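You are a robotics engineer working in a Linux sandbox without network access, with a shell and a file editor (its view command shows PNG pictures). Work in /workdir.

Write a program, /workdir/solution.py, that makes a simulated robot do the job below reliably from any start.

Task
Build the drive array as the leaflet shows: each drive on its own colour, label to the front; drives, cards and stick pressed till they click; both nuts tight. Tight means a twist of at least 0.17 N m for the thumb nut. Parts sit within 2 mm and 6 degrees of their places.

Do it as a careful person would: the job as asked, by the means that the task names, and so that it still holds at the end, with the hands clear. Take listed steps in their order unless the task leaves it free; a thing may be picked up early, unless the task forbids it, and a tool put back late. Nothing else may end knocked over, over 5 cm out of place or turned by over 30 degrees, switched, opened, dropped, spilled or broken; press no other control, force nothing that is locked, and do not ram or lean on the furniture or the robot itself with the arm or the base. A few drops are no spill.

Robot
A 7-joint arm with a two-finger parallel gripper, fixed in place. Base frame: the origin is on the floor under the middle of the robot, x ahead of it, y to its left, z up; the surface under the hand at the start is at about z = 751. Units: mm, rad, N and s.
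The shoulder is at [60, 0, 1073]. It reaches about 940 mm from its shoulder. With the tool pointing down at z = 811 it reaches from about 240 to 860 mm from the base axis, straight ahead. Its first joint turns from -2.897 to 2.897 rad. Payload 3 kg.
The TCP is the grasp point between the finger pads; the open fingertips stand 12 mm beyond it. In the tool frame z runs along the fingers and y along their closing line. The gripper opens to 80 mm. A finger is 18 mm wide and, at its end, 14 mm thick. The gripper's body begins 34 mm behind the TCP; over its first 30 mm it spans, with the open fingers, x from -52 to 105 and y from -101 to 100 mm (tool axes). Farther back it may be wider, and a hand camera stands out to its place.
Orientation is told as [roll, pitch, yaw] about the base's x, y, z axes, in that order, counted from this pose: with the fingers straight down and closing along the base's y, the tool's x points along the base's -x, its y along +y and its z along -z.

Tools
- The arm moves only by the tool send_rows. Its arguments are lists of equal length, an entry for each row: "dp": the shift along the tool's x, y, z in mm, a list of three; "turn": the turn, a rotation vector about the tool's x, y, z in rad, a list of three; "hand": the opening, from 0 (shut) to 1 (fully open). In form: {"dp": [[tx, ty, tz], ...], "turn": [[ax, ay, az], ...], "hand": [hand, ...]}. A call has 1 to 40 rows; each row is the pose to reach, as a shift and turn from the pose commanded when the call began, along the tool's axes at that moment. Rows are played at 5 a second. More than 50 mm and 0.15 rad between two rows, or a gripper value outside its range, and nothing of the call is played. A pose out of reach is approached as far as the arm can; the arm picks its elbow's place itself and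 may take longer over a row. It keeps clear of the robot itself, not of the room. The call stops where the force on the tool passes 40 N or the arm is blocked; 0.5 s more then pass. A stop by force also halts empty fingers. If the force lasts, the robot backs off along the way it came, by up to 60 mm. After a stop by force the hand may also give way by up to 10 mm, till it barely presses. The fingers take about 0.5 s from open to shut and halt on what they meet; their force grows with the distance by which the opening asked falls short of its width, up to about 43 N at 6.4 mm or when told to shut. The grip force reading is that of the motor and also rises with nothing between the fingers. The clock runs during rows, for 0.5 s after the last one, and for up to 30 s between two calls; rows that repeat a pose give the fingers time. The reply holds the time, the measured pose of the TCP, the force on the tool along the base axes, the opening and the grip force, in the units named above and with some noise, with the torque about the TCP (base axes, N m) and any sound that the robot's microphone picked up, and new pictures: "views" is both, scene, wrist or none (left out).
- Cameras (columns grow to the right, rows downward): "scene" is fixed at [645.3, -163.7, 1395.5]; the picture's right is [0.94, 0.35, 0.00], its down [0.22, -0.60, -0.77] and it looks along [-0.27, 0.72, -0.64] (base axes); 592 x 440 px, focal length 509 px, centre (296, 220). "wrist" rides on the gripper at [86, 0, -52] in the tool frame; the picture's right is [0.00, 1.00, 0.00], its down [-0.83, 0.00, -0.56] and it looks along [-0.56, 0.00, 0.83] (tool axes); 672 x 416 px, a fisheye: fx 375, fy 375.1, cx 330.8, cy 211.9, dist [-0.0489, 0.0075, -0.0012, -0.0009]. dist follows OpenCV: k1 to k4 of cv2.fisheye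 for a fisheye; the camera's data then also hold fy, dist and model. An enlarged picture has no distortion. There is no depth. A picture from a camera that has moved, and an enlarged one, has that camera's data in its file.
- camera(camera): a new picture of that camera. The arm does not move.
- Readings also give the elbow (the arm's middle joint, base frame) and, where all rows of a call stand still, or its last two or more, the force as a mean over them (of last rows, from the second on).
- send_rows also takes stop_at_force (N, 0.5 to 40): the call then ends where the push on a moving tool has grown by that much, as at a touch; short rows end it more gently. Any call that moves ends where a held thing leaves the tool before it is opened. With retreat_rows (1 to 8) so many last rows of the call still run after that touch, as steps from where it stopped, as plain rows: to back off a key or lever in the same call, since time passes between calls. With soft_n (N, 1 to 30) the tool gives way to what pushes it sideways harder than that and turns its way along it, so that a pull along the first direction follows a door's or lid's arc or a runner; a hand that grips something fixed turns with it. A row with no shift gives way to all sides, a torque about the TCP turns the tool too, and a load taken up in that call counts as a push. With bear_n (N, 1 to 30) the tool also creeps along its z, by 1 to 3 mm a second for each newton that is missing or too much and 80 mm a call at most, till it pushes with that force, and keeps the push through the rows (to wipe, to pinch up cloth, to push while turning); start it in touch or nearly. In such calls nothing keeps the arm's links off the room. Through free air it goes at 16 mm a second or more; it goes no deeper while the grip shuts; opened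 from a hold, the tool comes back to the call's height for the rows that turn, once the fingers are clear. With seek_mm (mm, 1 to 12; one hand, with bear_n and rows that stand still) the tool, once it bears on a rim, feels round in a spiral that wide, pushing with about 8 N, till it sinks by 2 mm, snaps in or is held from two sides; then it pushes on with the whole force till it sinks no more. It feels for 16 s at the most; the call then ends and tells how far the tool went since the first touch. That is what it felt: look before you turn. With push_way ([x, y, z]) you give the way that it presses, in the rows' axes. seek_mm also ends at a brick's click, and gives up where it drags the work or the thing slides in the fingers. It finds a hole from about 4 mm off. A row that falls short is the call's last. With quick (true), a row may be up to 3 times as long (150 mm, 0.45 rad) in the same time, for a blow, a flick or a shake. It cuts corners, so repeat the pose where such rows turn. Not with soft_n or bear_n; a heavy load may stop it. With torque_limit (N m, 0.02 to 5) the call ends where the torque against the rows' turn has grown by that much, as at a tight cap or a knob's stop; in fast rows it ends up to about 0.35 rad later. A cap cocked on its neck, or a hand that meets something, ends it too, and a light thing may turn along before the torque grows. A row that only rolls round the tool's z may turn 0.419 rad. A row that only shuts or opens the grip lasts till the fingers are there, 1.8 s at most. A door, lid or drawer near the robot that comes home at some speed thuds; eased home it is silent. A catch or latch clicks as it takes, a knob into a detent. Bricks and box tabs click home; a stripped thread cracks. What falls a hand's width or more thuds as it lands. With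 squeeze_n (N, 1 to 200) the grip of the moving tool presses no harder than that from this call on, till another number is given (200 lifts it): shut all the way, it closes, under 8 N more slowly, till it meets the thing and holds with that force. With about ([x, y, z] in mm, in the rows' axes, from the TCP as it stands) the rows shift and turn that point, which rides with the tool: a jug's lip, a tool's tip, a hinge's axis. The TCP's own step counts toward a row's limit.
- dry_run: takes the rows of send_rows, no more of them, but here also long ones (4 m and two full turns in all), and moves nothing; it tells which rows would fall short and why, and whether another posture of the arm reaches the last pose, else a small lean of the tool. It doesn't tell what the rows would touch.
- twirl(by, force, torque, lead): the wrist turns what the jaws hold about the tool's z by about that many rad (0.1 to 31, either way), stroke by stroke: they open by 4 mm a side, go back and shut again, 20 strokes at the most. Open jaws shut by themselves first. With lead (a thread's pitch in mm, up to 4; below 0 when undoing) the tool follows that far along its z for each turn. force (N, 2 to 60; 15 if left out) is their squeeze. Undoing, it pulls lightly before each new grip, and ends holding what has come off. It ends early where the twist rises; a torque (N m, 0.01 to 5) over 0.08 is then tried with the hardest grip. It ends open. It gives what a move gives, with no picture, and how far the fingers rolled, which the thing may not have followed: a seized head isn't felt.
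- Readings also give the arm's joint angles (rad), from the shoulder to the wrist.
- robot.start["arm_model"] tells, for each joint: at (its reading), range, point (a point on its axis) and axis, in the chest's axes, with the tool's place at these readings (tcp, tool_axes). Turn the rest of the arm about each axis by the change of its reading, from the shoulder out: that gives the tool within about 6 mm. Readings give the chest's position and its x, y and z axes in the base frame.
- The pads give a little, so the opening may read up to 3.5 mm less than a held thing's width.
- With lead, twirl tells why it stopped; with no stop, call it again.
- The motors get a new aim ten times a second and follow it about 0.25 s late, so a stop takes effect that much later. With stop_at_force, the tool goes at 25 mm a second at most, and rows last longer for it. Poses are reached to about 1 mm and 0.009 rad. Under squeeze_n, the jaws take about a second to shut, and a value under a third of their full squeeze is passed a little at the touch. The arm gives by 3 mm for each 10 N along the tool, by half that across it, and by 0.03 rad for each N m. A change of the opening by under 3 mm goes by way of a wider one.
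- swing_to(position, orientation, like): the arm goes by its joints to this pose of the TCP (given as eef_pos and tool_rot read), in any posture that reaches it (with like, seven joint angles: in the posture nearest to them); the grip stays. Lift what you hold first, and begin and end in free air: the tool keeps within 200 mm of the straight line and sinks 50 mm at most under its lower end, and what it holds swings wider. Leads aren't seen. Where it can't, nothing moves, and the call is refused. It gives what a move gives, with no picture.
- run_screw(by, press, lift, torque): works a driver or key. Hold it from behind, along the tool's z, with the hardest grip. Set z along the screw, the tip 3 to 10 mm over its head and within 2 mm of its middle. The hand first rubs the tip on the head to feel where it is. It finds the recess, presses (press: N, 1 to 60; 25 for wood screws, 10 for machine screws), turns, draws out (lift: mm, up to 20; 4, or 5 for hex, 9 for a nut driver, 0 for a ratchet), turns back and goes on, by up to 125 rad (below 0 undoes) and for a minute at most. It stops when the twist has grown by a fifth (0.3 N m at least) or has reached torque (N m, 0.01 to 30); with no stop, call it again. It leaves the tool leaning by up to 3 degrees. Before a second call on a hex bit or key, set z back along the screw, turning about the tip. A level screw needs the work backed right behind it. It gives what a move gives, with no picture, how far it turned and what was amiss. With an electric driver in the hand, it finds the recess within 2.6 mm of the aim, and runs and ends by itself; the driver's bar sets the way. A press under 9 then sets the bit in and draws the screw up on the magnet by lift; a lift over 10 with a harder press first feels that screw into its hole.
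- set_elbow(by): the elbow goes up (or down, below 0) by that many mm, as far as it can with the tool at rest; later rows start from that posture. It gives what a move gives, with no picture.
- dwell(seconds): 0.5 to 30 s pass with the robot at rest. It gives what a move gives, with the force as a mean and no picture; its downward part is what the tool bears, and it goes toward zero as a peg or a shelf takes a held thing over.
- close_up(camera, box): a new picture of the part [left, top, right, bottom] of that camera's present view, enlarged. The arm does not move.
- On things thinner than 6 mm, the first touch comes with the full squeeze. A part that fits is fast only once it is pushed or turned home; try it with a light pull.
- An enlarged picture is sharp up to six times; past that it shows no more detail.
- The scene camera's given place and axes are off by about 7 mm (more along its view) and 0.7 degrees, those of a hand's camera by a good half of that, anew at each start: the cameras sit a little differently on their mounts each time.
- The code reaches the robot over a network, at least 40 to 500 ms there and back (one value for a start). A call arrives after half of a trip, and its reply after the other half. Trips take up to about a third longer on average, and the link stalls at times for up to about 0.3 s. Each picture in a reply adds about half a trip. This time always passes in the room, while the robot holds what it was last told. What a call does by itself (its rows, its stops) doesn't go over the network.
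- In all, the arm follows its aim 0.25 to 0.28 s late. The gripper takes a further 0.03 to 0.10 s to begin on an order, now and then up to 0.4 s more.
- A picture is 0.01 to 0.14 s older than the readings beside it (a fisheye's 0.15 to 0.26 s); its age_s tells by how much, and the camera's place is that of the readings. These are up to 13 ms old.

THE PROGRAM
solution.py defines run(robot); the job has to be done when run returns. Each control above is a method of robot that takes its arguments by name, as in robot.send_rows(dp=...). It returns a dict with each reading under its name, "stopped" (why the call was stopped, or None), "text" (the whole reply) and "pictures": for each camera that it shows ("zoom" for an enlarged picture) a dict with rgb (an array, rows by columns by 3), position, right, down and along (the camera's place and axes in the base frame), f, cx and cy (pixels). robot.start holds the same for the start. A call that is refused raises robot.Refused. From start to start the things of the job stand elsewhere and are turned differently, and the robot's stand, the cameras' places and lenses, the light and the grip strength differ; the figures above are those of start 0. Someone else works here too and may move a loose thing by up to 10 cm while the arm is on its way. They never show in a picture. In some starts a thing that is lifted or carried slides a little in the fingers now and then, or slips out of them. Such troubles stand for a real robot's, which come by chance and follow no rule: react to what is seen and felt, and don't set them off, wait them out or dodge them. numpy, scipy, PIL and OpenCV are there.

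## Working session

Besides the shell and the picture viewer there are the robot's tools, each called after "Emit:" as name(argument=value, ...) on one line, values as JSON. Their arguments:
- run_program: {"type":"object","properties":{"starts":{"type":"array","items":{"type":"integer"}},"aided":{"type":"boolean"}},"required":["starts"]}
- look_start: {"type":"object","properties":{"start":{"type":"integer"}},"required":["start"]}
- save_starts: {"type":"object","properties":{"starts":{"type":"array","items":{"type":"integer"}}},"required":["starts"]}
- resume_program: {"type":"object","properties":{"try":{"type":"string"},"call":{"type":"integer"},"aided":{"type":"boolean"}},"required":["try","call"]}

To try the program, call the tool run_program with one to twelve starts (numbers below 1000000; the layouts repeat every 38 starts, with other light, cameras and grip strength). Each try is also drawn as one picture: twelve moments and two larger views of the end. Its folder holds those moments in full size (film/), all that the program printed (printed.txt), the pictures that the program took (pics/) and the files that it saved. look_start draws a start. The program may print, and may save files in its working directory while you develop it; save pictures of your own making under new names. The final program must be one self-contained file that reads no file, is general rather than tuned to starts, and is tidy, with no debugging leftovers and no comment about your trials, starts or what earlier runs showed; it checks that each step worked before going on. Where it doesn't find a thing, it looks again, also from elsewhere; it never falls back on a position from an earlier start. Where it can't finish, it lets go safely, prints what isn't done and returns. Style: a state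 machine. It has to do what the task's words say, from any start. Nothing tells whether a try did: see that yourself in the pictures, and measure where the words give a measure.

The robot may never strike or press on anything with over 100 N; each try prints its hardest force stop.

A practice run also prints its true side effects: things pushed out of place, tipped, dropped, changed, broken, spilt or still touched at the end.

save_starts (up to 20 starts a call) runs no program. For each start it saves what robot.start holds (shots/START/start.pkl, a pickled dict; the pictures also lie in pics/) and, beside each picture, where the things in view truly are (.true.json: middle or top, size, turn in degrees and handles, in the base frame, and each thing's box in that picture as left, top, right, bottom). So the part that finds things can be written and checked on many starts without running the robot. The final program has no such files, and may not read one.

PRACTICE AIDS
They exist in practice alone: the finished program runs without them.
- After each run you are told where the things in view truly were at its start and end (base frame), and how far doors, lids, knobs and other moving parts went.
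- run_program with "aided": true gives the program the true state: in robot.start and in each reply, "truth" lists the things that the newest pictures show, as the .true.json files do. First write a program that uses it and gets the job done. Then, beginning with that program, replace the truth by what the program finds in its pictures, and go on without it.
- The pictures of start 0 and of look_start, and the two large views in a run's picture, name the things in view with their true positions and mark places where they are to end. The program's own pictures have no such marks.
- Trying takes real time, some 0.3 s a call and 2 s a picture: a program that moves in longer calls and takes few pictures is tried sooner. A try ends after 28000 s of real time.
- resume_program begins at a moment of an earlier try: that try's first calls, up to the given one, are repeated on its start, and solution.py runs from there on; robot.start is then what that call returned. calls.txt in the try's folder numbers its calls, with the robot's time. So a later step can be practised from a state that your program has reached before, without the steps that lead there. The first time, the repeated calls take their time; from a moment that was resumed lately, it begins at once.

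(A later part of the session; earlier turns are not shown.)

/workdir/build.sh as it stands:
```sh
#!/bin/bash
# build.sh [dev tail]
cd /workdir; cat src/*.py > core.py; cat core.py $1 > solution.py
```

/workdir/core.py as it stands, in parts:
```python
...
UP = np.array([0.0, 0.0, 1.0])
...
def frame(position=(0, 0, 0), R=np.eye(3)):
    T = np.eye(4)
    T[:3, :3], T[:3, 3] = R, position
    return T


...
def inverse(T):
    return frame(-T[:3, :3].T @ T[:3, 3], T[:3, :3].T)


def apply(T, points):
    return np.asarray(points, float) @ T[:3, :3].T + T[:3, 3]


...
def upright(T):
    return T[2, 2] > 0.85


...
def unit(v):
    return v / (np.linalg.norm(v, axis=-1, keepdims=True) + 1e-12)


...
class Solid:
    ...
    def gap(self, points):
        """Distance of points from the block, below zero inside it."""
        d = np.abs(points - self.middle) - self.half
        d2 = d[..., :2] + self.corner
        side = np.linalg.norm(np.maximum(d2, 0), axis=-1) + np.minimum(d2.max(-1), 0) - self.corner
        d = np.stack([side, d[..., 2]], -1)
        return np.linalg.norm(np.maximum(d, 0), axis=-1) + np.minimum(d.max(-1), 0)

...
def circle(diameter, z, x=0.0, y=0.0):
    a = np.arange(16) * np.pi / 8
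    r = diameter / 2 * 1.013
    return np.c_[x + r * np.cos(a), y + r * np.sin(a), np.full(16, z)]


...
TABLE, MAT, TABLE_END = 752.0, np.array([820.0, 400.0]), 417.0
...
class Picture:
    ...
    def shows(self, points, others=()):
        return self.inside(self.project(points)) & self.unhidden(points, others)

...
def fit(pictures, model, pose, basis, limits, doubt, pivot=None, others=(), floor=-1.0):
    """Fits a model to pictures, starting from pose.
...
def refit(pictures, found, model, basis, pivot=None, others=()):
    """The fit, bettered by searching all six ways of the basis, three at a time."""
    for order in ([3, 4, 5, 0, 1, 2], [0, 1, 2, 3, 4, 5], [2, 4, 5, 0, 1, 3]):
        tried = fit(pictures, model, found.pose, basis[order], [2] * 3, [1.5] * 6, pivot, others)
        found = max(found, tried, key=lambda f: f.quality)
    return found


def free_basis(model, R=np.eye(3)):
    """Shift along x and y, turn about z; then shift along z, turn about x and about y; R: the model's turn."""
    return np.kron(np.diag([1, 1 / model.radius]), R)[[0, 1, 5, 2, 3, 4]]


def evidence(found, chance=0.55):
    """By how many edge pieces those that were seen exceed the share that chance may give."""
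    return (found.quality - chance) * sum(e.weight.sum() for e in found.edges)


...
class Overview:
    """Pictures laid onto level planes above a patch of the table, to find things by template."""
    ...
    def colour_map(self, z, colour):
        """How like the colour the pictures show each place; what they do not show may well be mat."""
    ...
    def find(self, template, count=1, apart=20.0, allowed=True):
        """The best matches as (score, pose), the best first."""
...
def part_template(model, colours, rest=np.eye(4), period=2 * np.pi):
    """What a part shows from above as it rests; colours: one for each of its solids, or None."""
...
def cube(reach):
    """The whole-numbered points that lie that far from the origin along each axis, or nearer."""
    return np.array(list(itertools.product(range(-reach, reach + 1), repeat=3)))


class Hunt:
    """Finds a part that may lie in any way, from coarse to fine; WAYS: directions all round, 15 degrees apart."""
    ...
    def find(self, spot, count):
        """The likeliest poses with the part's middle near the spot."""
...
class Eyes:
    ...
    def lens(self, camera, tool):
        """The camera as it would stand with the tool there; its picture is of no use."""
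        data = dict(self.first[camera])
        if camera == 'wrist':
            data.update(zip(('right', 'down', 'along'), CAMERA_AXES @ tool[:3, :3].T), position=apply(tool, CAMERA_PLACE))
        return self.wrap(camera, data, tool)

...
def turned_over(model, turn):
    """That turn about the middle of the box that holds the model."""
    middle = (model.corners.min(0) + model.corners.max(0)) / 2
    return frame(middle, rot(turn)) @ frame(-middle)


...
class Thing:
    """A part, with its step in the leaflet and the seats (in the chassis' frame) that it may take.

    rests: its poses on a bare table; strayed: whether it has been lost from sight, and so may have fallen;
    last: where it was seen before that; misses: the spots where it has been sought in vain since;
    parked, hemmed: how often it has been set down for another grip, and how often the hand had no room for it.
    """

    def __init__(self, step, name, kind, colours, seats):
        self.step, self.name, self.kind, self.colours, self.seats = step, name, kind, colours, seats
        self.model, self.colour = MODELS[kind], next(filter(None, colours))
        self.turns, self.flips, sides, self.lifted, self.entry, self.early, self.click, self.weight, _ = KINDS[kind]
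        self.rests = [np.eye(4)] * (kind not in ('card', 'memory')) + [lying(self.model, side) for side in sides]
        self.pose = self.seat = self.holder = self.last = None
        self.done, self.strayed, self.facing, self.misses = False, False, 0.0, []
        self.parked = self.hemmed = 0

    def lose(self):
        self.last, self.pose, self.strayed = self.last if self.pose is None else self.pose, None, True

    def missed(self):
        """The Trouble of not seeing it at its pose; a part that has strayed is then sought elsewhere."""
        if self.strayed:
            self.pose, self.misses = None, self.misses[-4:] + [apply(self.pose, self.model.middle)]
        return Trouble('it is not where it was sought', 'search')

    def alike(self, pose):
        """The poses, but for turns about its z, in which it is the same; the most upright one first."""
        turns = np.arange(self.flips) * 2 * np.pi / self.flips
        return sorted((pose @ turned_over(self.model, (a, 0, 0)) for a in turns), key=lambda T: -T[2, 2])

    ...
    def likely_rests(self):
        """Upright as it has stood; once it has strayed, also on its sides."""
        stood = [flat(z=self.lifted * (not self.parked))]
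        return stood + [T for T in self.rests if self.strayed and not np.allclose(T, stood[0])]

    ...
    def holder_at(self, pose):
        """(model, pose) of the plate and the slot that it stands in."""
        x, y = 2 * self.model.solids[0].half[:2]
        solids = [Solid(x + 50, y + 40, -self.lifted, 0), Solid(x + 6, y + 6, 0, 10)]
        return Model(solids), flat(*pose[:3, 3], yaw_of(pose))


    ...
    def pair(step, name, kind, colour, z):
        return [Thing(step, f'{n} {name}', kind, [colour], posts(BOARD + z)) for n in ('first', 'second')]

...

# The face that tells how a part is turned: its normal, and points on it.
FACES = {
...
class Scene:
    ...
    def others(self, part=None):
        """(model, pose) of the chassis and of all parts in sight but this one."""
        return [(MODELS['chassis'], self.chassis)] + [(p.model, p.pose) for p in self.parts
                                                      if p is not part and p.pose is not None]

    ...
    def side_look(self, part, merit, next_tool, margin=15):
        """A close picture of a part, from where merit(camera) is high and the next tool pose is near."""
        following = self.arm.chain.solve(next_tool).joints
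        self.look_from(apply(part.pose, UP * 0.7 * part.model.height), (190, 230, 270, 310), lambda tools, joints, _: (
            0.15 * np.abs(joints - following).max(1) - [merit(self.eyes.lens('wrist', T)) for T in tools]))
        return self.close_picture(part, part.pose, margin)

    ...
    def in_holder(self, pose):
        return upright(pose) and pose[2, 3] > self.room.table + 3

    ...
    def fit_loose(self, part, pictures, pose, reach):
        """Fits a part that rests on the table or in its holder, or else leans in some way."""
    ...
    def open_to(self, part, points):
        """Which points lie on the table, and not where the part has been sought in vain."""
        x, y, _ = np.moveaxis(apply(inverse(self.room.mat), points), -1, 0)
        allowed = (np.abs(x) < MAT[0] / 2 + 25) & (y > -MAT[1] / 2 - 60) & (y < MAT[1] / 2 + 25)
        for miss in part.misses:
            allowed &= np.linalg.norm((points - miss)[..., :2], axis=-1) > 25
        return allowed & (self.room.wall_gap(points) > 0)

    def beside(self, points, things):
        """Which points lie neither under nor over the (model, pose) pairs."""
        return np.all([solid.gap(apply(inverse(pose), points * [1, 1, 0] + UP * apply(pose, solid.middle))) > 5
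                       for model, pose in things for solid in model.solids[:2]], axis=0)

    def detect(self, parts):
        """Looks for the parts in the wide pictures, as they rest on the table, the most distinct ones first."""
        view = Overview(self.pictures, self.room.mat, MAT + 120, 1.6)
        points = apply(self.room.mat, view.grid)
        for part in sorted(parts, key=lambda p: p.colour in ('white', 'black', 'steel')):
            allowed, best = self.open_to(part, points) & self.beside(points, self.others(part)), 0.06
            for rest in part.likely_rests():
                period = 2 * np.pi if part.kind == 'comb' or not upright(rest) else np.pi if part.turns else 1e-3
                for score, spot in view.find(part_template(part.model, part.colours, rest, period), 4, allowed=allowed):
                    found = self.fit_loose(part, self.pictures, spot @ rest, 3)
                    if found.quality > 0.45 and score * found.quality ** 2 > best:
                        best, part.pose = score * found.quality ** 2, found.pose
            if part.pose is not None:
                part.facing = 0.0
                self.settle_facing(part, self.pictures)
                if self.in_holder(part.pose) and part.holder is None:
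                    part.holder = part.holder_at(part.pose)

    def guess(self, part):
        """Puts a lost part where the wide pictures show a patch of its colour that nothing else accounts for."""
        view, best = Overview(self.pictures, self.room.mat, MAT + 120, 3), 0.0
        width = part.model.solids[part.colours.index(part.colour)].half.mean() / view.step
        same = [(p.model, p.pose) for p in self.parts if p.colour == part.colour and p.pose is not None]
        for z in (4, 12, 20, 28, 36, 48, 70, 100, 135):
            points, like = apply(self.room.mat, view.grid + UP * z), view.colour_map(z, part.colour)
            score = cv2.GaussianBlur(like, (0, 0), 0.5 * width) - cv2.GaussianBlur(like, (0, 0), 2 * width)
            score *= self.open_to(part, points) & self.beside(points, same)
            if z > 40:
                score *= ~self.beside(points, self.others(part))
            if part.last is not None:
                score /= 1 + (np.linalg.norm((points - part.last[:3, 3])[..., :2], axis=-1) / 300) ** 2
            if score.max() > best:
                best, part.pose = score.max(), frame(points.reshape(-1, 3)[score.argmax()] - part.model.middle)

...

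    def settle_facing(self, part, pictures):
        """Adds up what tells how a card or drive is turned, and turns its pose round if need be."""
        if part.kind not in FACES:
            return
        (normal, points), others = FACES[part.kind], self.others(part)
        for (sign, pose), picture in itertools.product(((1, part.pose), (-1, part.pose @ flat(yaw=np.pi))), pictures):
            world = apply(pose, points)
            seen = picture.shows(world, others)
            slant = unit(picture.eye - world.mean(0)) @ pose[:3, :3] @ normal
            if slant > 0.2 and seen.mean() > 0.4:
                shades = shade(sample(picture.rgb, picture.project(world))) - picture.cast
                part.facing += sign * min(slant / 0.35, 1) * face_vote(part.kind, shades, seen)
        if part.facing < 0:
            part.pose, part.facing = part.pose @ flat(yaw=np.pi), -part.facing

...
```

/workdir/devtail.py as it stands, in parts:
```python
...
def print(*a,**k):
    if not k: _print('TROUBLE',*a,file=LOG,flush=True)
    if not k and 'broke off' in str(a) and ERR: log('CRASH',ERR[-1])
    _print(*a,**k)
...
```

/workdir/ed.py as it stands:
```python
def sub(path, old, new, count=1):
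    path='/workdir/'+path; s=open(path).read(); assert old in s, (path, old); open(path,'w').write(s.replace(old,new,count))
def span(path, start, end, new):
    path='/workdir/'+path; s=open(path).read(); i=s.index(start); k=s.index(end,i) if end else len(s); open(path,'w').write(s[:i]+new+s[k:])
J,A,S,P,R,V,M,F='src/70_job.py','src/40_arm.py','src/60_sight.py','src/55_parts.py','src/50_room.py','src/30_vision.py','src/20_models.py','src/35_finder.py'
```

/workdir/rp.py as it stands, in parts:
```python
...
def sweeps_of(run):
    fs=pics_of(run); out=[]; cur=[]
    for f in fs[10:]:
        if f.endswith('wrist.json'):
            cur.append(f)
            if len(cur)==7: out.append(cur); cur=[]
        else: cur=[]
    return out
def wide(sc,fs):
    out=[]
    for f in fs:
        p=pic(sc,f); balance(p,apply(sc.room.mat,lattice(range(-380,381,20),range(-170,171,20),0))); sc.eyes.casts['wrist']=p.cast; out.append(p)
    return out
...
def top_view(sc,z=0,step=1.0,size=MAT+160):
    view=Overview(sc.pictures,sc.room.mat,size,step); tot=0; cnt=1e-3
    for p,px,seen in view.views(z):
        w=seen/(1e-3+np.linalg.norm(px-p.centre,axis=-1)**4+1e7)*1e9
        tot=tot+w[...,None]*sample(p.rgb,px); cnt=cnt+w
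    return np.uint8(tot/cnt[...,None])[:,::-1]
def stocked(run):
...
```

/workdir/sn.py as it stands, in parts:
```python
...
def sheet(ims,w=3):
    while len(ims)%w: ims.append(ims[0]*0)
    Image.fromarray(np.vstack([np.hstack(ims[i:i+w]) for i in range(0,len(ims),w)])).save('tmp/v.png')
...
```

View /workdir/tmp/v.png

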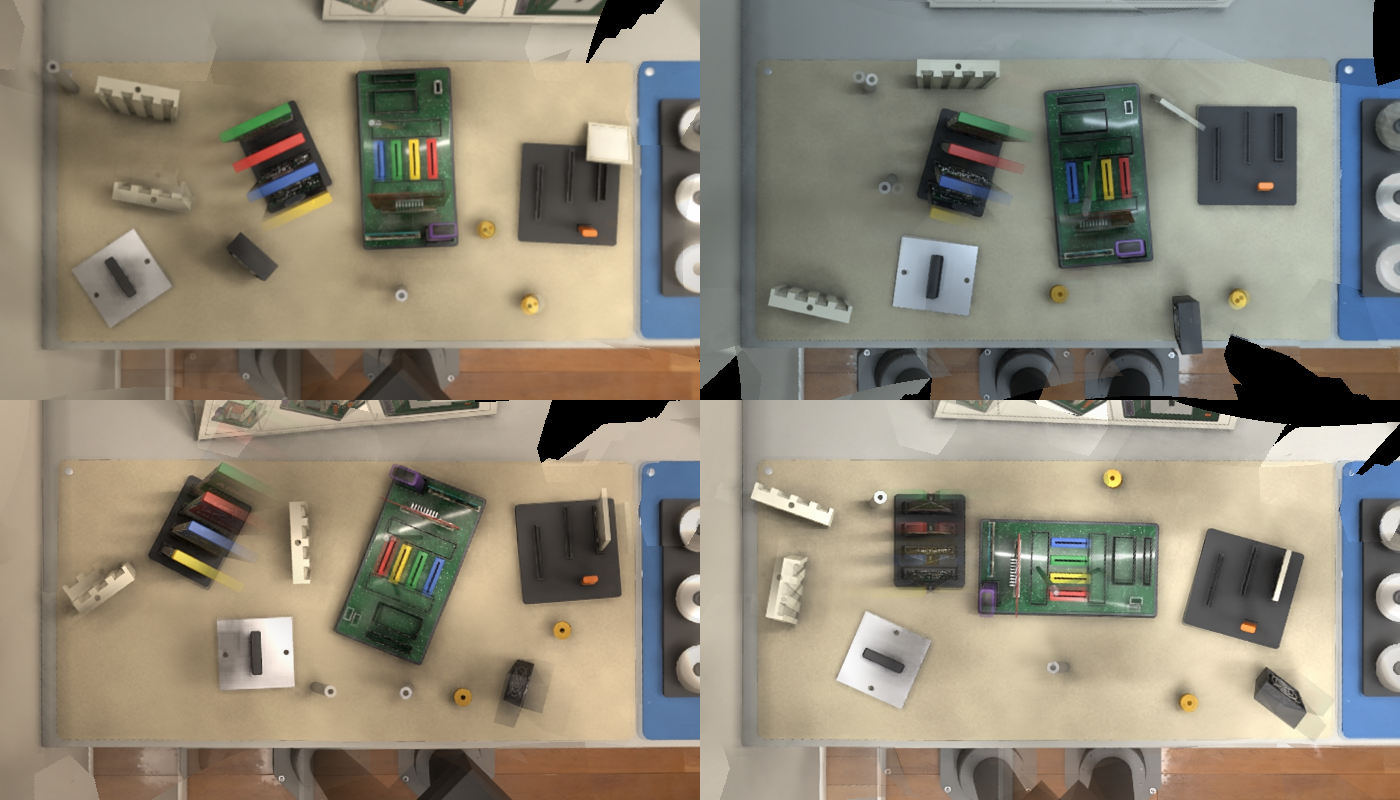

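```bash
cd /workdir; cat > t83.py <<'EOF'
from rp import *
import time
TR={'301':(594,240,766),'304':(599,449,782),'308':(600,233,788)}
ims=[]
for run in sys.argv[1:]:
    job=stocked(run); sc=job.scene; sw=sweeps_of(run); true=np.array(TR[run[-3:]])
    part=next(p for p in sc.parts if p.kind=='filter'); part.pose=None; part.strayed=True
    for p in sc.parts:
        if p.step<4: p.pose=sc.chassis@p.seats[0]; p.done=True; p.seat=p.seats[0]
    sc.pictures=wide(sc,sw[-1]); im=top_view(sc,8,1.4).copy()
    def px(P): q=apply(inverse(sc.room.mat),P); return (int(im.shape[1]/2-q[0]/1.4),int(im.shape[0]/2+q[1]/1.4))
    view=Overview(sc.pictures,sc.room.mat,MAT+120,1.6); points=apply(sc.room.mat,view.grid)
    allowed=sc.open_to(part,points)&sc.beside(points,sc.others(part))
    for k,rest in enumerate(part.likely_rests()):
        tp=part_template(part.model,part.colours,rest,np.pi); t=time.time(); print(run,k,end=' ')
        for score,spot in view.find(tp,14,allowed=allowed):
            f=sc.fit_loose(part,sc.pictures,spot@rest,3); d=np.linalg.norm((apply(f.pose,part.model.middle)-true)[:2]); print('[%.2f q%.2f d%.0f]'%(score,f.quality,d),end='')
            cv2.circle(im,px(spot[:3,3]),4,[(255,0,0),(255,0,255),(0,0,255)][k],-1)
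        print(' %.0fs'%(time.time()-t))
    for i in range(5):
        sc.guess(part); m=apply(part.pose,part.model.middle); print('guess',m.round(),np.linalg.norm((m-true)[:2]).round()); cv2.putText(im,str(i),px(m),0,0.6,(0,160,0),2); part.missed()
    ims.append(im)
sheet(ims,2)
EOF
python3 t83.py 044_start301 044_start304 044_start308
```

```text
044_start301 0 [0.30 q0.23 d248][0.26 q0.19 d258][0.23 q0.27 d244][0.22 q0.24 d353][0.22 q0.36 d187][0.22 q0.23 d259][0.22 q0.44 d213][0.21 q0.25 d338][0.20 q0.35 d368][0.19 q0.38 d228][0.19 q0.26 d324][0.18 q0.26 d262][0.18 q0.36 d245][0.17 q0.26 d382] 2s
044_start301 1 [0.25 q0.22 d253][0.25 q0.18 d262][0.23 q0.22 d342][0.22 q0.22 d357][0.22 q0.23 d262][0.21 q0.21 d327][0.20 q0.20 d262][0.19 q0.26 d374][0.18 q0.18 d256][0.18 q0.27 d271][0.17 q0.22 d315][0.17 q0.22 d304][0.17 q0.25 d389][0.17 q0.26 d284] 2s
044_start301 2 [0.18 q0.44 d2][0.13 q0.61 d53][0.13 q0.19 d389][0.13 q0.14 d256][0.12 q0.20 d173][0.12 q0.21 d349][0.11 q0.19 d177][0.11 q0.48 d79][0.11 q0.40 d108][0.11 q0.09 d199][0.11 q0.08 d367][0.11 q0.19 d328][0.11 q0.36 d59][0.10 q0.27 d194] 2s
guess [562. 165. 756.] 82.0
guess [424.  35. 756.] 266.0
guess [581. 184. 756.] 58.0
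guess [479. 502. 887.] 286.0
guess [542. 146. 756.] 108.0
044_start304 0 [0.29 q0.33 d323][0.29 q0.35 d356][0.29 q0.27 d395][0.29 q0.26 d369][0.28 q0.25 d381][0.27 q0.49 d323][0.27 q0.65 d1][0.26 q0.21 d407][0.26 q0.33 d332][0.25 q0.34 d345][0.24 q0.35 d340][0.22 q0.36 d350][0.20 q0.32 d339][0.20 q0.43 d313] 3s
044_start304 1 [0.32 q0.28 d359][0.31 q0.39 d327][0.31 q0.30 d374][0.29 q0.22 d399][0.29 q0.18 d382][0.28 q0.33 d339][0.27 q0.34 d326][0.27 q0.33 d352][0.26 q0.43 d324][0.26 q0.30 d341][0.24 q0.94 d1][0.23 q0.23 d326][0.22 q0.32 d350][0.22 q0.35 d345] 2s
044_start304 2 [0.20 q0.43 d229][0.20 q0.46 d218][0.20 q0.45 d213][0.17 q0.24 d92][0.17 q0.40 d238][0.16 q0.43 d210][0.15 q0.22 d52][0.15 q0.26 d370][0.14 q0.21 d115][0.14 q0.22 d74][0.14 q0.32 d247][0.12 q0.14 d216][0.12 q0.37 d210][0.12 q0.31 d308] 3s
guess [530.  67. 756.] 389.0
guess [515.  90. 772.] 369.0
guess [714. 256. 756.] 225.0
guess [504. 113. 788.] 349.0
guess [691. 266. 780.] 205.0
044_start308 0 [0.30 q0.66 d256][0.28 q0.59 d231][0.28 q0.43 d326][0.27 q0.98 d2][0.27 q0.66 d262][0.23 q0.47 d279][0.22 q0.65 d217][0.21 q0.57 d344][0.20 q0.57 d313][0.19 q0.40 d531][0.19 q0.48 d23][0.18 q0.42 d517][0.18 q0.29 d282][0.18 q0.26 d214] 3s
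044_start308 1 [0.28 q0.68 d2][0.27 q0.72 d231][0.23 q0.37 d248][0.22 q0.62 d221][0.20 q0.34 d325][0.20 q0.37 d512][0.19 q0.39 d421][0.19 q0.39 d529][0.19 q0.31 d21][0.19 q0.40 d494][0.19 q0.39 d482][0.18 q0.31 d218][0.18 q0.34 d22][0.18 q0.33 d398] 3s
044_start308 2 [0.15 q0.35 d147][0.14 q0.28 d214][0.12 q0.35 d149][0.12 q0.32 d131][0.11 q0.27 d138][0.11 q0.30 d52][0.11 q0.14 d335][0.11 q0.19 d205][0.11 q0.14 d313][0.11 q0.31 d54][0.11 q0.34 d72][0.10 q0.15 d292][0.10 q0.34 d170][0.10 q0.16 d705] 3s
guess [496.  32. 756.] 226.0
guess [492.  57. 780.] 206.0
guess [505. 342. 756.] 144.0
guess [452.  93. 780.] 204.0
guess [526. 359. 756.] 146.0
```

View /workdir/tmp/v.png

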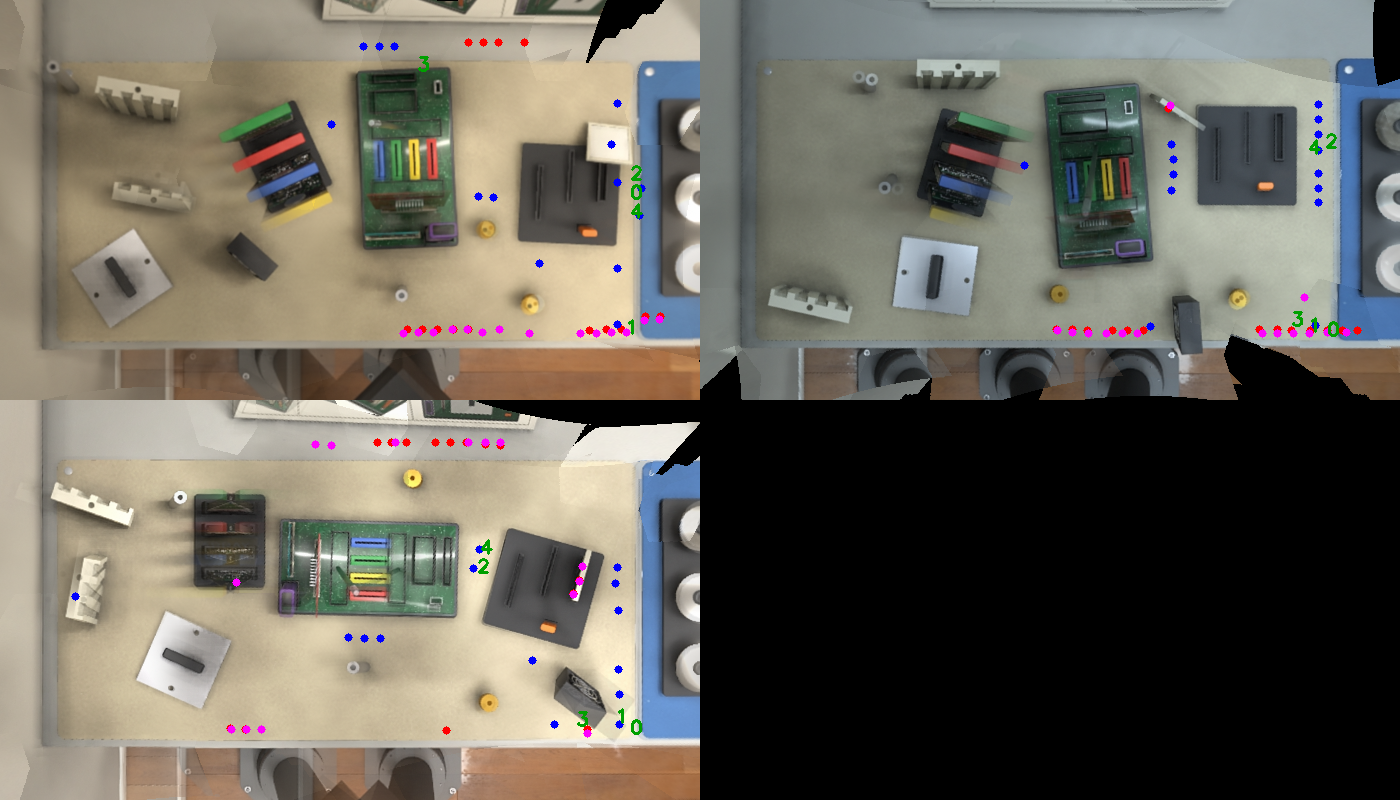

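```bash
cd /workdir; cat > e1.py <<'EOF'
from ed import *
span(S,"    def detect(self, parts):","    def guess(self, part):",'''    def likeliest(self, part, view, allowed):
        """The pose in which the part best matches both a template and the pictures' edges; or None."""
        model, others, best, pose = part.model, self.others(part), 0.06, None
        for rest in part.likely_rests():
            period = 2 * np.pi if part.kind == 'comb' or not upright(rest) else np.pi if part.turns else 1e-3
            matches = view.find(part_template(model, part.colours, rest, period), 30, allowed=allowed)
            for rank, (score, spot) in enumerate(matches):
                if score < best:
                    break
                found = self.fit_loose(part, self.pictures, spot @ rest, 3)
                if part.strayed and rank < 2 and 0.25 < found.quality < 0.7:
                    basis = 2 * free_basis(model, found.pose[:3, :3])
                    aslant = refit(self.pictures, found, model, basis, others=others)
                    found = aslant if aslant.quality > 0.7 else found
                if found.quality > (0.45 if rank < 4 else 0.7) and score * found.quality ** 2 > best:
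                    best, pose = score * found.quality ** 2, found.pose
        return pose

    def detect(self, parts):
        """Looks for the parts in the wide pictures, as they rest on the table, the most distinct ones first."""
        view = Overview(self.pictures, self.room.mat, MAT + 120, 1.6)
        points = apply(self.room.mat, view.grid)
        for part in sorted(parts, key=lambda p: p.colour in ('white', 'black', 'steel')):
            part.pose = self.likeliest(part, view, self.open_to(part, points) & self.beside(points, self.others(part)))
            if part.pose is not None:
                part.facing = 0.0
                self.settle_facing(part, self.pictures)
                if self.in_holder(part.pose) and part.holder is None:
                    part.holder = part.holder_at(part.pose)

''')
sub(P,'''        """The Trouble of not seeing it at its pose; a part that has strayed is then sought elsewhere."""
        if self.strayed:
            self.pose, self.misses = None, self.misses[-4:] + [apply(self.pose, self.model.middle)]
''','''        """The Trouble of not seeing it at its pose; the second time round it is sought elsewhere."""
        if self.strayed:
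            self.pose, self.misses = None, self.misses[-4:] + [apply(self.pose, self.model.middle)]
        self.lose()
''')
EOF
python3 e1.py; ./build.sh; cat > t84.py <<'EOF'
from rp import *
import time
TR={'301':(594,240,766),'304':(599,449,782),'308':(600,233,788)}
for run in sys.argv[1:]:
    job=stocked(run); sc=job.scene; sw=sweeps_of(run); true=np.array(TR[run[-3:]])
    part=next(p for p in sc.parts if p.kind=='filter')
    for p in sc.parts:
        if p.step<4: p.pose=sc.chassis@p.seats[0]; p.done=True; p.seat=p.seats[0]
    for fs in sw[-6:]:
        part.pose=None; part.strayed=True
        sc.pictures=wide(sc,fs); t=time.time(); sc.detect([part])
        print(run,fs[0][-14:],None if part.pose is None else (apply(part.pose,part.model.middle)-true).round(),None if part.pose is None else part.pose[2,:3].round(2),'%.0fs'%(time.time()-t))
EOF
python3 t84.py 044_start301 044_start304 044_start308
```

```text
044_start301 659_wrist.json None None 14s
044_start301 693_wrist.json None None 15s
044_start301 724_wrist.json None None 16s
044_start301 754_wrist.json None None 16s
044_start301 786_wrist.json None None 14s
044_start301 817_wrist.json None None 15s
044_start304 387_wrist.json [1. 1. 1.] [-0.02  0.01  1.  ] 10s
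044_start304 418_wrist.json [-6.  6.  6.] [ 0.03 -0.02  1.  ] 18s
044_start304 449_wrist.json [0. 1. 1.] [-0.01  0.01  1.  ] 18s
044_start304 483_wrist.json [ 0.  0. -0.] [-0.01  0.    1.  ] 14s
044_start304 515_wrist.json [0. 1. 0.] [ 0. -0.  1.] 17s
044_start304 549_wrist.json [0. 1. 1.] [-0.  0.  1.] 14s
044_start308 532_wrist.json [-1.  1. -0.] [0.   0.01 1.  ] 7s
044_start308 558_wrist.json [-2.  1. -0.] [ 0.01 -0.    1.  ] 6s
044_start308 582_wrist.json [-2.  1. -0.] [ 0.01 -0.    1.  ] 7s
044_start308 607_wrist.json [-1.  0. -0.] [0.03 0.   1.  ] 6s
044_start308 633_wrist.json [-2.  1. -0.] [ 0.   -0.01  1.  ] 9s
044_start308 657_wrist.json [-2.  1.  0.] [ 0.01 -0.    1.  ] 5s
```

```bash
cd /workdir; cat > t85.py <<'EOF'
from rp import *
import time
TR={'301':(594,240,766),'304':(599,449,782),'308':(600,233,788)}
for run in sys.argv[1:]:
    job=stocked(run); sc=job.scene; sw=sweeps_of(run); true=np.array(TR[run[-3:]])
    part=next(p for p in sc.parts if p.kind=='filter'); model=part.model
    for p in sc.parts:
        if p.step<4: p.pose=sc.chassis@p.seats[0]; p.done=True; p.seat=p.seats[0]
    for fs in sw[-3:]:
        part.pose=None; part.strayed=True
        sc.pictures=wide(sc,fs); others=sc.others(part)
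        view=Overview(sc.pictures,sc.room.mat,MAT+120,1.6); points=apply(sc.room.mat,view.grid)
        allowed=sc.open_to(part,points)&sc.beside(points,sc.others(part))
        rest=part.likely_rests()[-1]
        for score,spot in view.find(part_template(model,part.colours,rest,2*np.pi),4,40,allowed=allowed):
            mid=apply(spot@rest,model.middle); t=time.time()
            pics=sorted([p for p in sc.pictures if p.shows(apply(spot@rest,model.corners),others).mean()>0.6],key=lambda p:np.linalg.norm(p.eye-mid))[:3]
            if len(pics)<2: print('few'); continue
            def settled(pose):
                basis=free_basis(model,pose[:3,:3]); first=fit(pics,model,pose,basis,[],[1.5]*6,others=others); return refit(pics,first,model,basis,others=others)
            hs=Hunt(pics,part,sc.room.table).find(mid+UP*8,6); t1=time.time()-t
            b=max(map(settled,hs),key=evidence)
            print(run,fs[0][-14:],len(pics),'%.2f q%.2f e%.0f'%(score,b.quality,evidence(b)),(apply(b.pose,model.middle)-true).round(),b.pose[2,:3].round(2),'%.0fs %.0fs'%(t1,time.time()-t))
EOF
python3 t85.py 044_start301
```

```text
044_start301 754_wrist.json 3 0.17 q0.65 e18 [ 0.  1. -1.] [0.93 0.36 0.03] 4s 5s
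few
few
044_start301 754_wrist.json 3 0.15 q0.36 e-29 [-267.  279.   18.] [-0.65 -0.23 -0.72] 3s 4s
044_start301 786_wrist.json 2 0.17 q0.69 e18 [-0.  1. -0.] [-0.94  0.35 -0.03] 2s 3s
few
044_start301 786_wrist.json 3 0.14 q0.47 e-10 [-49. -63.  23.] [ 0.25  0.01 -0.97] 3s 4s
few
044_start301 817_wrist.json 3 0.18 q0.71 e28 [ 0.  0. -1.] [0.93 0.37 0.03] 4s 5s
044_start301 817_wrist.json 2 0.13 q0.44 e-9 [-147. -163.   14.] [-0.7   0.03 -0.72] 2s 3s
044_start301 817_wrist.json 3 0.13 q0.43 e-19 [-34. -50.   8.] [-0.84  0.54 -0.06] 3s 4s
044_start301 817_wrist.json 2 0.13 q0.45 e-9 [-276.  273.   17.] [-0.53 -0.01  0.85] 2s 3s
```

```bash
cd /workdir; cat > e1.py <<'EOF'
from ed import *
span(S,"    def likeliest(self, part, view, allowed):","    def settle_facing(self, part, pictures):",'''    def match_templates(self, part, view, allowed):
        """Gives the part the pose in which it best matches both a template and the pictures' edges, if there is one."""
        best, tried = 0.06, []
        for rest in part.likely_rests():
            period = 2 * np.pi if part.kind == 'comb' or not upright(rest) else np.pi if part.turns else 1e-3
            template = part_template(part.model, part.colours, rest, period)
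            for rank, (score, spot) in enumerate(view.find(template, 30, allowed=allowed)):
                if score > best:
                    found = self.fit_loose(part, self.pictures, spot @ rest, 3)
                    tried.append((score * found.quality ** 2 / (1 + rank / 4), apply(found.pose, part.model.middle)))
                    least = 0.45 if rank < 4 and part.kind != 'filter' else 0.72
                    if found.quality > least and score * found.quality ** 2 > best:
                        best, part.pose = score * found.quality ** 2, found.pose
        part.hints = foremost(tried, 7)

    def detect(self, parts):
        """Looks for the parts in the wide pictures, as they rest on the table, the most distinct ones first."""
        view = Overview(self.pictures, self.room.mat, MAT + 120, 1.6)
        points = apply(self.room.mat, view.grid)
        for part in sorted(parts, key=lambda p: p.colour in ('white', 'black', 'steel')):
            self.match_templates(part, view, self.open_to(part, points) & self.beside(points, self.others(part)))
            if part.pose is not None:
                part.facing = 0.0
                self.settle_facing(part, self.pictures)
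                if self.in_holder(part.pose) and part.holder is None:
                    part.holder = part.holder_at(part.pose)

    def patches_of(self, part):
        """Spots where the wide pictures show a patch of the part's colour that nothing else accounts for."""
        view, patches = Overview(self.pictures, self.room.mat, MAT + 120, 3), []
        width = part.model.solids[part.colours.index(part.colour)].half.mean() / view.step
        same = [(p.model, p.pose) for p in self.parts if p.colour == part.colour and p.pose is not None]
        for z in (4, 12, 20, 28, 36, 48, 70, 100, 135):
            points, like = apply(self.room.mat, view.grid + UP * z), view.colour_map(z, part.colour)
            score = cv2.GaussianBlur(like, (0, 0), 0.5 * width) - cv2.GaussianBlur(like, (0, 0), 2 * width)
            score *= self.open_to(part, points) & self.beside(points, same)
            if z > 40:
                score *= ~self.beside(points, self.others(part))
            if part.last is not None:
                score /= 1 + (np.linalg.norm((points - part.last[:3, 3])[..., :2], axis=-1) / 300) ** 2
            peaks = (score > 0) & (score == cv2.dilate(score, np.ones((9, 9), np.uint8)))
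            patches += zip(score[peaks], points[peaks])
        return foremost(patches, 5)

    def hunt(self, part, pictures, spot, *poses):
        """The best Fit of a part that lies in any way near the spot, or at one of the poses."""
        model, others = part.model, self.others(part)

        def settled(pose):
            basis = free_basis(model, pose[:3, :3])
            first = fit(pictures, model, pose, basis, [], [1.5] * 6, others=others)
            return refit(pictures, first, model, basis, others=others)

        best = max(map(settled, [*poses, *Hunt(pictures, part, self.room.table).find(spot, 8)]), key=evidence)
        turned = [settled(best.pose @ turned_over(model, turn)) for turn in np.pi * np.eye(3)]
        return max([best] + turned, key=lambda f: evidence(f) + 4 * upright(f.pose))

    def guess(self, part):
        """Puts a lost part at the best patch of its colour; a pale one, which has many, where its shape is seen."""
        model, others, spots, best = part.model, self.others(part), self.patches_of(part), 5
        hints = [spot + 6 * UP for spot in part.hints] + spots if part.colour in ('white', 'steel') else []
        part.pose, part.strayed = next((frame(spot - model.middle) for spot in spots + hints), None), True
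        for spot in hints:
            pictures = [p for p in self.pictures if p.shows(spot + 15 * cube(1), others).mean() > 0.5]
            if len(pictures) > 1:
                found = self.hunt(part, sorted(pictures, key=lambda p: np.linalg.norm(p.eye - spot))[:3], spot)
                middle = apply(found.pose, model.middle)
                apart = min(solid.gap(apply(inverse(T), middle)) for m, T in others for solid in m.solids) > 0
                if apart and self.open_to(part, middle) and evidence(found) > best:
                    best, part.pose = evidence(found), found.pose

    def study(self, part):
        """Looks at a part from three sides, to tell how it lies and which way round."""
        pictures, others = [], self.others(part)
        middle, corners = (apply(part.pose, points) for points in (part.model.middle, part.model.corners))

        def merit(lens):
            way = unit(lens.eye - middle)
            apart = min([np.linalg.norm(way - unit(p.eye - middle)) for p in pictures] + [1.0])
            return 2 * apart - way[2] + 2 * lens.shows(corners, others).mean()

        while len(pictures) < 3:
            pictures.append(self.side_look(part, merit, self.arm.aim, 40))
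        best = self.hunt(part, pictures, middle, part.pose)
        if best.quality < 0.55:
            raise part.missed()
        part.pose, part.facing = part.alike(best.pose)[0], 0.0
        self.settle_facing(part, pictures)

''')
sub(S,'''# The face that tells''','''def foremost(scored, count):
    """So many of the (score, spot) pairs' spots, the best first, none near a better one."""
    spots = []
    for _, spot in sorted(scored, key=lambda pair: -pair[0]):
        if len(spots) < count and all(np.linalg.norm(spot - other) > 30 for other in spots):
            spots.append(spot)
    return spots


# The face that tells''')
sub(P,"self.done, self.strayed, self.facing, self.misses = False, False, 0.0, []","self.done, self.strayed, self.facing, self.hints, self.misses = False, False, 0.0, [], []")
sub(P,"    last: where it was seen before that; misses: the spots where it has been sought in vain since;","    last: where it was seen before that; hints, misses: spots where it may be, and where it was sought in vain;")
EOF
python3 e1.py; ./build.sh; cat > t84.py <<'EOF'
from rp import *
import time
TR={'301':(594,240,766),'304':(599,449,782),'308':(600,233,788)}
for run in sys.argv[1:]:
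    job=stocked(run); sc=job.scene; sw=sweeps_of(run); true=np.array(TR[run[-3:]])
    part=next(p for p in sc.parts if p.kind=='filter')
    for p in sc.parts:
        if p.step<4: p.pose=sc.chassis@p.seats[0]; p.done=True; p.seat=p.seats[0]
    for fs in sw[-6:]:
        part.pose=None; part.strayed=True
        sc.pictures=wide(sc,fs); t=time.time(); sc.detect([part]); how='det'
        if part.pose is None: sc.guess(part); how='guess'
        print(run,fs[0][-14:],how,None if part.pose is None else (apply(part.pose,part.model.middle)-true).round(),None if part.pose is None else part.pose[2,:3].round(2),'%.0fs'%(time.time()-t),[int(np.linalg.norm(h-true)) for h in part.hints])
EOF
(python3 t84.py 044_start301 > tmp/a.txt 2>&1 &) ; python3 t84.py 044_start304 044_start308; sleep 100; cat tmp/a.txt
```

```text
044_start304 387_wrist.json det [1. 1. 1.] [-0.02  0.01  1.  ] 13s [1, 389, 321, 362, 327, 318, 268]
044_start304 418_wrist.json det [-6.  6.  6.] [ 0.03 -0.02  1.  ] 20s [320, 213, 318, 10, 397, 233, 371]
044_start304 449_wrist.json det [0. 1. 1.] [-0.01  0.01  1.  ] 17s [595, 1, 384, 216, 319, 226, 316]
044_start304 483_wrist.json det [ 0.  0. -0.] [-0.01  0.    1.  ] 12s [0, 160, 328, 320, 384, 171, 369]
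044_start304 515_wrist.json det [0. 1. 0.] [ 0. -0.  1.] 16s [582, 1, 228, 214, 314, 326, 391]
044_start304 549_wrist.json det [0. 1. 1.] [-0.  0.  1.] 16s [1, 327, 355, 395, 339, 329, 349]
044_start308 532_wrist.json det [-1.  1. -0.] [0.   0.01 1.  ] 7s [6, 281, 306, 224, 229]
044_start308 558_wrist.json det [-2.  1. -0.] [ 0.01 -0.    1.  ] 8s [6, 258, 288, 217, 221, 285]
044_start308 582_wrist.json det [-2.  1. -0.] [ 0.01 -0.    1.  ] 8s [5, 265, 294, 232, 238, 221]
044_start308 607_wrist.json det [-1.  0. -0.] [0.03 0.   1.  ] 6s [6, 252, 285, 691, 266]
044_start308 633_wrist.json det [-2.  1. -0.] [ 0.   -0.01  1.  ] 8s [278, 8, 307, 251, 243, 266, 216]
044_start308 657_wrist.json det [-2.  1.  0.] [ 0.01 -0.    1.  ] 6s [1, 256, 231, 326]
```

```bash
cd /workdir; cat tmp/a.txt; grep -n -A3 "def upright" src/*.py; grep -n -i -B1 -A12 "def memory_model\|def chassis_model" src/20_models.py; grep -n "BOARD *=\|BOARD,.*=" src/*.py; cat t70.py; cat t68.py; cat runs/044_start307/printed.txt; cat src/50_room.py
```

```text
src/10_head.py:73:def upright(T):
src/10_head.py-74-    return T[2, 2] > 0.85
src/10_head.py-75-
src/10_head.py-76-
153-
154:def chassis_model():
155-    sockets = [(8.1, 74.3, 19.1, -108, 24), (8.7, 77.1, 22.1, -72, 0), (17.1, 9.4, 25.4, 95, -48)]
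156-    frames = [(22.4, 38.8, 22, -107.3, -37.6), (29.8, 64.8, 24, 79.5, 14.5), (10.8, 64.8, 24, 110.4, 14.5),
157-              (23.8, 99, 18, -40.8, 0), (23.8, 99, 18, 40.8, 0)]
158-    pads = [(53.9, 12.9, 20, 0, y) for y in BAYS.values()]
159-    solids = [Solid(250, 132, 0, BOARD - 0.5)] + [disc(6, BOARD, POST_TOP, x) for x in (-POST_X, POST_X)]
160-    solids += [Solid(sx, sy, BOARD, z, x, y) for sx, sy, z, x, y in sockets + frames + pads]
161-    edges = [e for figure in sockets + pads for e in loop(rounded(*figure))]
162-    edges += [e for y in BAYS.values() for e in loop(rounded(44, 2.9, 20.1, 0, y))]
163-    return Model(solids, edges, solids[1:3], step=7)
164-
165-
166-def comb_model():
--
181-
182:def memory_model():
183-    """Either side has a gold strip and four chips."""
184-    board = Solid(1.4, 68, 0, 30)
185-    edges = block_edges(board)
186-    for normal in np.array([(1.0, 0, 0), (-1.0, 0, 0)]):
187-        edges.append((0.7 * normal + (0, -34, 5.4), 0.7 * normal + (0, 34, 5.4), normal, normal))
188-        for y in (-24, -8, 8, 24):
189-            edges += loop(np.roll(rounded(11, 11.7, 0, y, 17.15), 1, axis=1) + 1.9 * normal, normal)
190-    return Model([board, Solid(3.8, 59, 11.3, 23)], edges)
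191-
192-
193-def card_model():
194-    """The heat sink is on the -x side."""
src/20_models.py:149:BOARD, POST_X, POST_TOP = 14.0, 43.2, 148.0
from sn import *
import sys
def sig(pl,m):
    h=pl.holds[m&(pl.widths==68)]
    # lean toward the camera side positive = camera up
    l=np.round(np.degrees(np.arccos(np.clip(-h[:,2,2],-1,1)))*np.sign(h[:,2,0])).astype(int)
    return sorted(set(l.tolist()))
for a in sys.argv[1:]:
    run,n=a.split(':'); n=min(k for k in snaps(run) if k>=int(n)); job=job_at(run,n); sc=job.scene; part=job.part
    pl=sc.planner(part); seats=sc.free_seats(part); leave=pl.leave(seats)
    print(a,'leave',sig(pl,np.isfinite(leave.cost)))
    flatpose=pl.free_spots()[0]@part.rests[0]
    anyflat=np.any([np.isfinite(pl.take(T).cost) for T in pl.stands(part.rests[0])[:12]],axis=0); print(' flat',sig(pl,anyflat))
    for quarter,along in itertools.product(range(4),(-1,0,1)):
        edge,span=(125,32) if quarter%2==0 else (66,90)
        out=[]
        for tilt,off in ((0.72,15.6),(0.85,16.8)):
            pose=sc.chassis@flat(yaw=quarter*np.pi/2)@frame((edge+off,along*span,0.5),rot([0,-tilt,0]))
            t=pl.take(pose); ok=np.isfinite(t.cost); out.append((int((ok&anyflat).sum()),int((ok&np.isfinite(leave.cost)).sum())))
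        print('  ',quarter,along,out,sig(pl,ok))
from sn import *
import sys
for a in sys.argv[1:]:
    run,n=a.split(':'); n=min(k for k in snaps(run) if k>=int(n)); job=job_at(run,n); sc=job.scene; part=job.part
    pl=sc.planner(part); seats=sc.free_seats(part); leave=pl.leave(seats)
    print(a,n,job.state,'actual',brief(inverse(sc.chassis)@part.pose),part.pose[2],'ideal',brief(inverse(sc.chassis)@job.plan.end),job.plan.end[2])
    ok=np.isfinite(leave.cost); print(' leaves',ok.sum(),[ (w,int((ok&(pl.widths==w)).sum())) for w in np.unique(pl.widths)])
    for name,T in (('actual',part.pose),('ideal',job.plan.end)):
        take=pl.take(T); tot=pl.costs+take.cost+leave.cost
        print(' ',name,'takes',np.isfinite(take.cost).sum(),'both',np.isfinite(tot).sum())
        for k in np.argsort(tot)[:4]:
            if np.isfinite(tot[k]): print('     w%.0f'%pl.widths[k],'grip %.1f take %.1f leave %.1f'%(pl.costs[k],take.cost[k],leave.cost[k]),np.degrees(lean_of(pl.holds[k])).round(),apply(pl.holds[k],PAD).round(1),'tips %.1f'%(apply(take.pose[k]@pl.holds[k],TIPS)[:,2].min()-sc.room.table))
memory card: it has left the fingers
memory card: it is not at its seat
memory card: the hand has no room for it
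memory card: the hand has no room for it
memory card: it has left the fingers
memory card: the fingers did not close on it
memory card: no grip takes it to its seat
memory card: no grip takes it to its seat
memory card: it has left the fingers
memory card: no grip takes it to its seat
memory card: no grip takes it to its seat
memory card: the fingers did not close on it
memory card: no grip takes it to its seat
memory card: the fingers did not close on it
memory card: no grip takes it to its seat
memory card: no grip takes it to its seat
Not done: memory card, red controller card, dust filter, orange stick, fan, first comb, second comb, first sleeve, second sleeve, green drive, blue drive, yellow drive, red drive, top plate, first thumb nut, second thumb nut

# ----------------------------------------------------------------------------- room for the hand

def skin(solids, step):
    """Points on the outer faces of some blocks."""
    faces = []
    for solid in solids:
        grid = np.array(list(itertools.product(*[spaced(-h, h, step) for h in solid.half])))
        faces.append(grid[(np.abs(grid) > solid.half - 1e-6).any(1)] + solid.middle)
    points = np.vstack(faces)
    probes = points[:, None] + 0.5 * np.vstack([np.eye(3), -np.eye(3)])
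    return points[(np.min([solid.gap(probes) for solid in solids], axis=0) > 0.1).any(1)]


BODY = [Solid(39, 202, -46, -34), Solid(48, 204, -64, -46), Solid(56, 206, -80, -64), Solid(64, 208, -126, -80),
        Solid(25, 32, -81, -45, -40), Solid(31, 27, -79, -45, 91), Solid(50, 14, -98, -68, 56),
        Solid(70, 68, -152, -113, 0, -58)]
BODY_SKIN, FINGER_SKIN = skin(BODY, 6), skin(finger_solids(0, [1]), 3)
BODY_CORNERS = np.vstack([s.vertices() for s in BODY])


def hand_corners(opening=80.0):
    return np.vstack([BODY_CORNERS, Solid(18.6, opening + 28, -6, 12).vertices()])


HAND_CORNERS = hand_corners()


class Relief:
    """For each height, how far a spot on the table is from the nearest thing that stands higher."""
    CELL, SIZE = 0.5, MAT + 200

    def __init__(self, mat, obstacles):
        self.back = inverse(mat @ flat(*-self.SIZE / 2))
        shapes = [apply(self.back @ pose, solid.vertices()) for model, pose in obstacles for solid in model.solids]
        tops = np.array([np.ceil(shape[:, 2].max() - 0.2) for shape in shapes])
        self.tops = np.unique(tops)
        free = np.ones(np.int32(self.SIZE[::-1] / self.CELL), np.uint8)
        self.layers = np.full((len(self.tops) + 1, *free.shape), 255, np.uint8)
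        for level in reversed(range(len(self.tops))):
            for k in np.flatnonzero(tops == self.tops[level]):
                cv2.fillConvexPoly(free, cv2.convexHull(np.int32(shapes[k][:, :2] / self.CELL * 8)), 0, shift=3)
            self.layers[level] = cv2.convertScaleAbs(cv2.distanceTransform(free, cv2.DIST_L2, 5), alpha=4 * self.CELL)

    def gaps(self, tools, points):
        """For each tool pose, the gaps beside points that are given in its axes."""
        p = placed(np.float32(self.back @ tools), np.float32(points))
        column, row = (np.clip(np.int32(p[..., k] / self.CELL + 0.5), 0, self.layers.shape[2 - k] - 1) for k in (0, 1))
        return self.layers[np.searchsorted(self.tops, p[..., 2] - 1.5), row, column] / np.float32(4) * (p[..., 2] > 0.3)

    def finger_gap(self, tools, openings):
        sides = [tools @ frame(R=np.diag([1, side, 1])) for side in (1, -1)]
        for side in sides:
            side[..., :3, 3] += side[..., :3, 1] * np.reshape(openings, (-1, 1)) / 2
        return np.min([self.gaps(side, FINGER_SKIN).min(-1) for side in sides], axis=0)

    def body_gap(self, tools, balls):
        above = placed(self.back @ tools, BODY_CORNERS)[..., 2].min(-1)
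        gap = np.minimum(self.gaps(tools, BODY_SKIN).min(-1), above + 1)
        for sink, girth in ((1.0, 0.6), (0.8, 0.85), (0.5, 1.0)):
            beside = self.gaps(np.eye(4), balls - sink * Chain.RADII[:, None] * UP) - girth * Chain.RADII
            gap = np.minimum(gap, np.where(beside < 0, 0, 60).min(-1))
        return gap


class Room:
    """The mat (x to the wall at its left end, y to the robot), and the ways above it."""
    ABOVE_ALL = POST_TOP + 27

    def __init__(self, chain, mat):
        self.chain, self.mat = chain, mat
        self.leaflet, self.wall = mat @ flat(20, -MAT[1] / 2 - 25), MAT[0] / 2 + 22

    @property
    def table(self):
        return self.mat[2, 3]

    def on_mat(self, point, margin):
        return (np.abs(apply(inverse(self.mat), point)[:2]) < MAT / 2 - margin).all()

    def wall_gap(self, points):
        """Distance from the wall beside the mat and from the leaflet that leans behind it."""
        p = apply(inverse(self.leaflet), points)
        beyond = np.maximum(p @ LEAFLET_UP - LEAFLET[1], p[..., 0] - LEAFLET[0] / 2) - 8
        leaflet = np.maximum(p @ np.cross(LEAFLET_UP, (1, 0, 0)) - 3, beyond)
        return np.minimum(self.wall - apply(inverse(self.mat), points)[..., 0], leaflet)

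    def allow_for(self, model, pose):
        """The wall cannot be nearer than a thing that leans on it."""
        reach = apply(inverse(self.mat) @ pose, model.corners)[:, 0].max()
        self.wall = np.clip(reach - 1, self.wall, MAT[0] / 2 + 25)

    def off_wall(self, model, pose):
        """The shift that takes a thing clear of the wall."""
        return -self.mat[:3, 0] * max(0.0, 4 - self.wall_gap(apply(pose, model.corners)).min())

    def margin(self, tools, outline=HAND_CORNERS):
        """The arm's posture for tool poses, and its distance from wall and leaflet."""
        posture = self.chain.solve(tools)
        gap = np.minimum((self.wall_gap(posture.balls) - self.chain.RADII).min(-1),
                         self.wall_gap(placed(tools, outline)).min(-1))
        return posture, gap

    def too_low(self, tools, outline):
        return self.table + self.ABOVE_ALL - placed(tools, outline)[..., 2].min(-1)

    def aloft(self, tool, outline=HAND_CORNERS):
        """The pose raised till the hand and its load are above everything on the table."""
        return raised(tool, max(0.0, self.too_low(tool, outline)))

    def legs(self, start, goal, outline, depth=3):
        """Stops on the way between two poses aloft, so that no swing sinks; and all poses passed."""
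        passed = self.chain.sweep(*(self.chain.solve(T).joints for T in (start, goal)))
        dips = self.too_low(np.array(passed), outline)
        if dips.max() < 8 or depth == 0:
            return [goal], passed
        stop = raised(passed[dips.argmax()], dips.max() + 10)
        first, second = self.legs(start, stop, outline, depth - 1), self.legs(stop, goal, outline, depth - 1)
        return first[0] + second[0], first[1] + second[1]

    def route(self, start, goal, outline):
        """Stops between two poses aloft, by a detour where the wall asks for it."""
        middle = self.chain.solve(frame(self.mat[:3, 3] + UP * 330, TOOL_DOWN)).joints
        ways = [[start, goal]]
        for share in (0.4, 1.0):
            a, b = (self.aloft(self.chain.tool(np.r_[(q + share * (middle - q))[:5], q[5]]), outline)
                    for q in self.chain.solve(np.array([start, goal])).joints)
            ways += [[start, a, goal], [start, b, goal], [start, a, b, goal]]
        best, best_gap = None, -np.inf
        for way in ways:
            stops, passed = (sum(lists, []) for lists in zip(*[self.legs(a, b, outline) for a, b in zip(way, way[1:])]))
            gaps = self.margin(np.array(passed), outline)[1]
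            gap = min(gaps.min() - min(gaps[0], gaps[-1], 30) + 1, 0)
            if gap > best_gap:
                best, best_gap = stops, gap
            if gap == 0:
                break
        return best

    def viewpoints(self, target, distances, spare=30):
        """Free tool poses above everything from which the hand camera looks at the target."""
        out = unit((target - self.chain.shoulder) * [1, 1, 0])
        turns = [rot(np.cross(out, UP) * lean) @ rot(UP * yaw) @ rot([0, pitch, 0]) @ TOOL_DOWN
                 for lean in (0, 0.3) for pitch in (0, 0.3, 0.6) for yaw in np.arange(24) * np.pi / 12]
        tools = np.array([[frame(target - R @ (CAMERA_PLACE + d * CAMERA_AXES[2]), R) for d in distances] for R in turns])
        posture, gap = self.margin(tools)
        free = (posture.slack > 0.05) & (gap > spare) & (self.too_low(tools, HAND_CORNERS) < 0)
        nearest = free & (free.cumsum(1) == 1)
        return tools[nearest], posture.joints[nearest]
```

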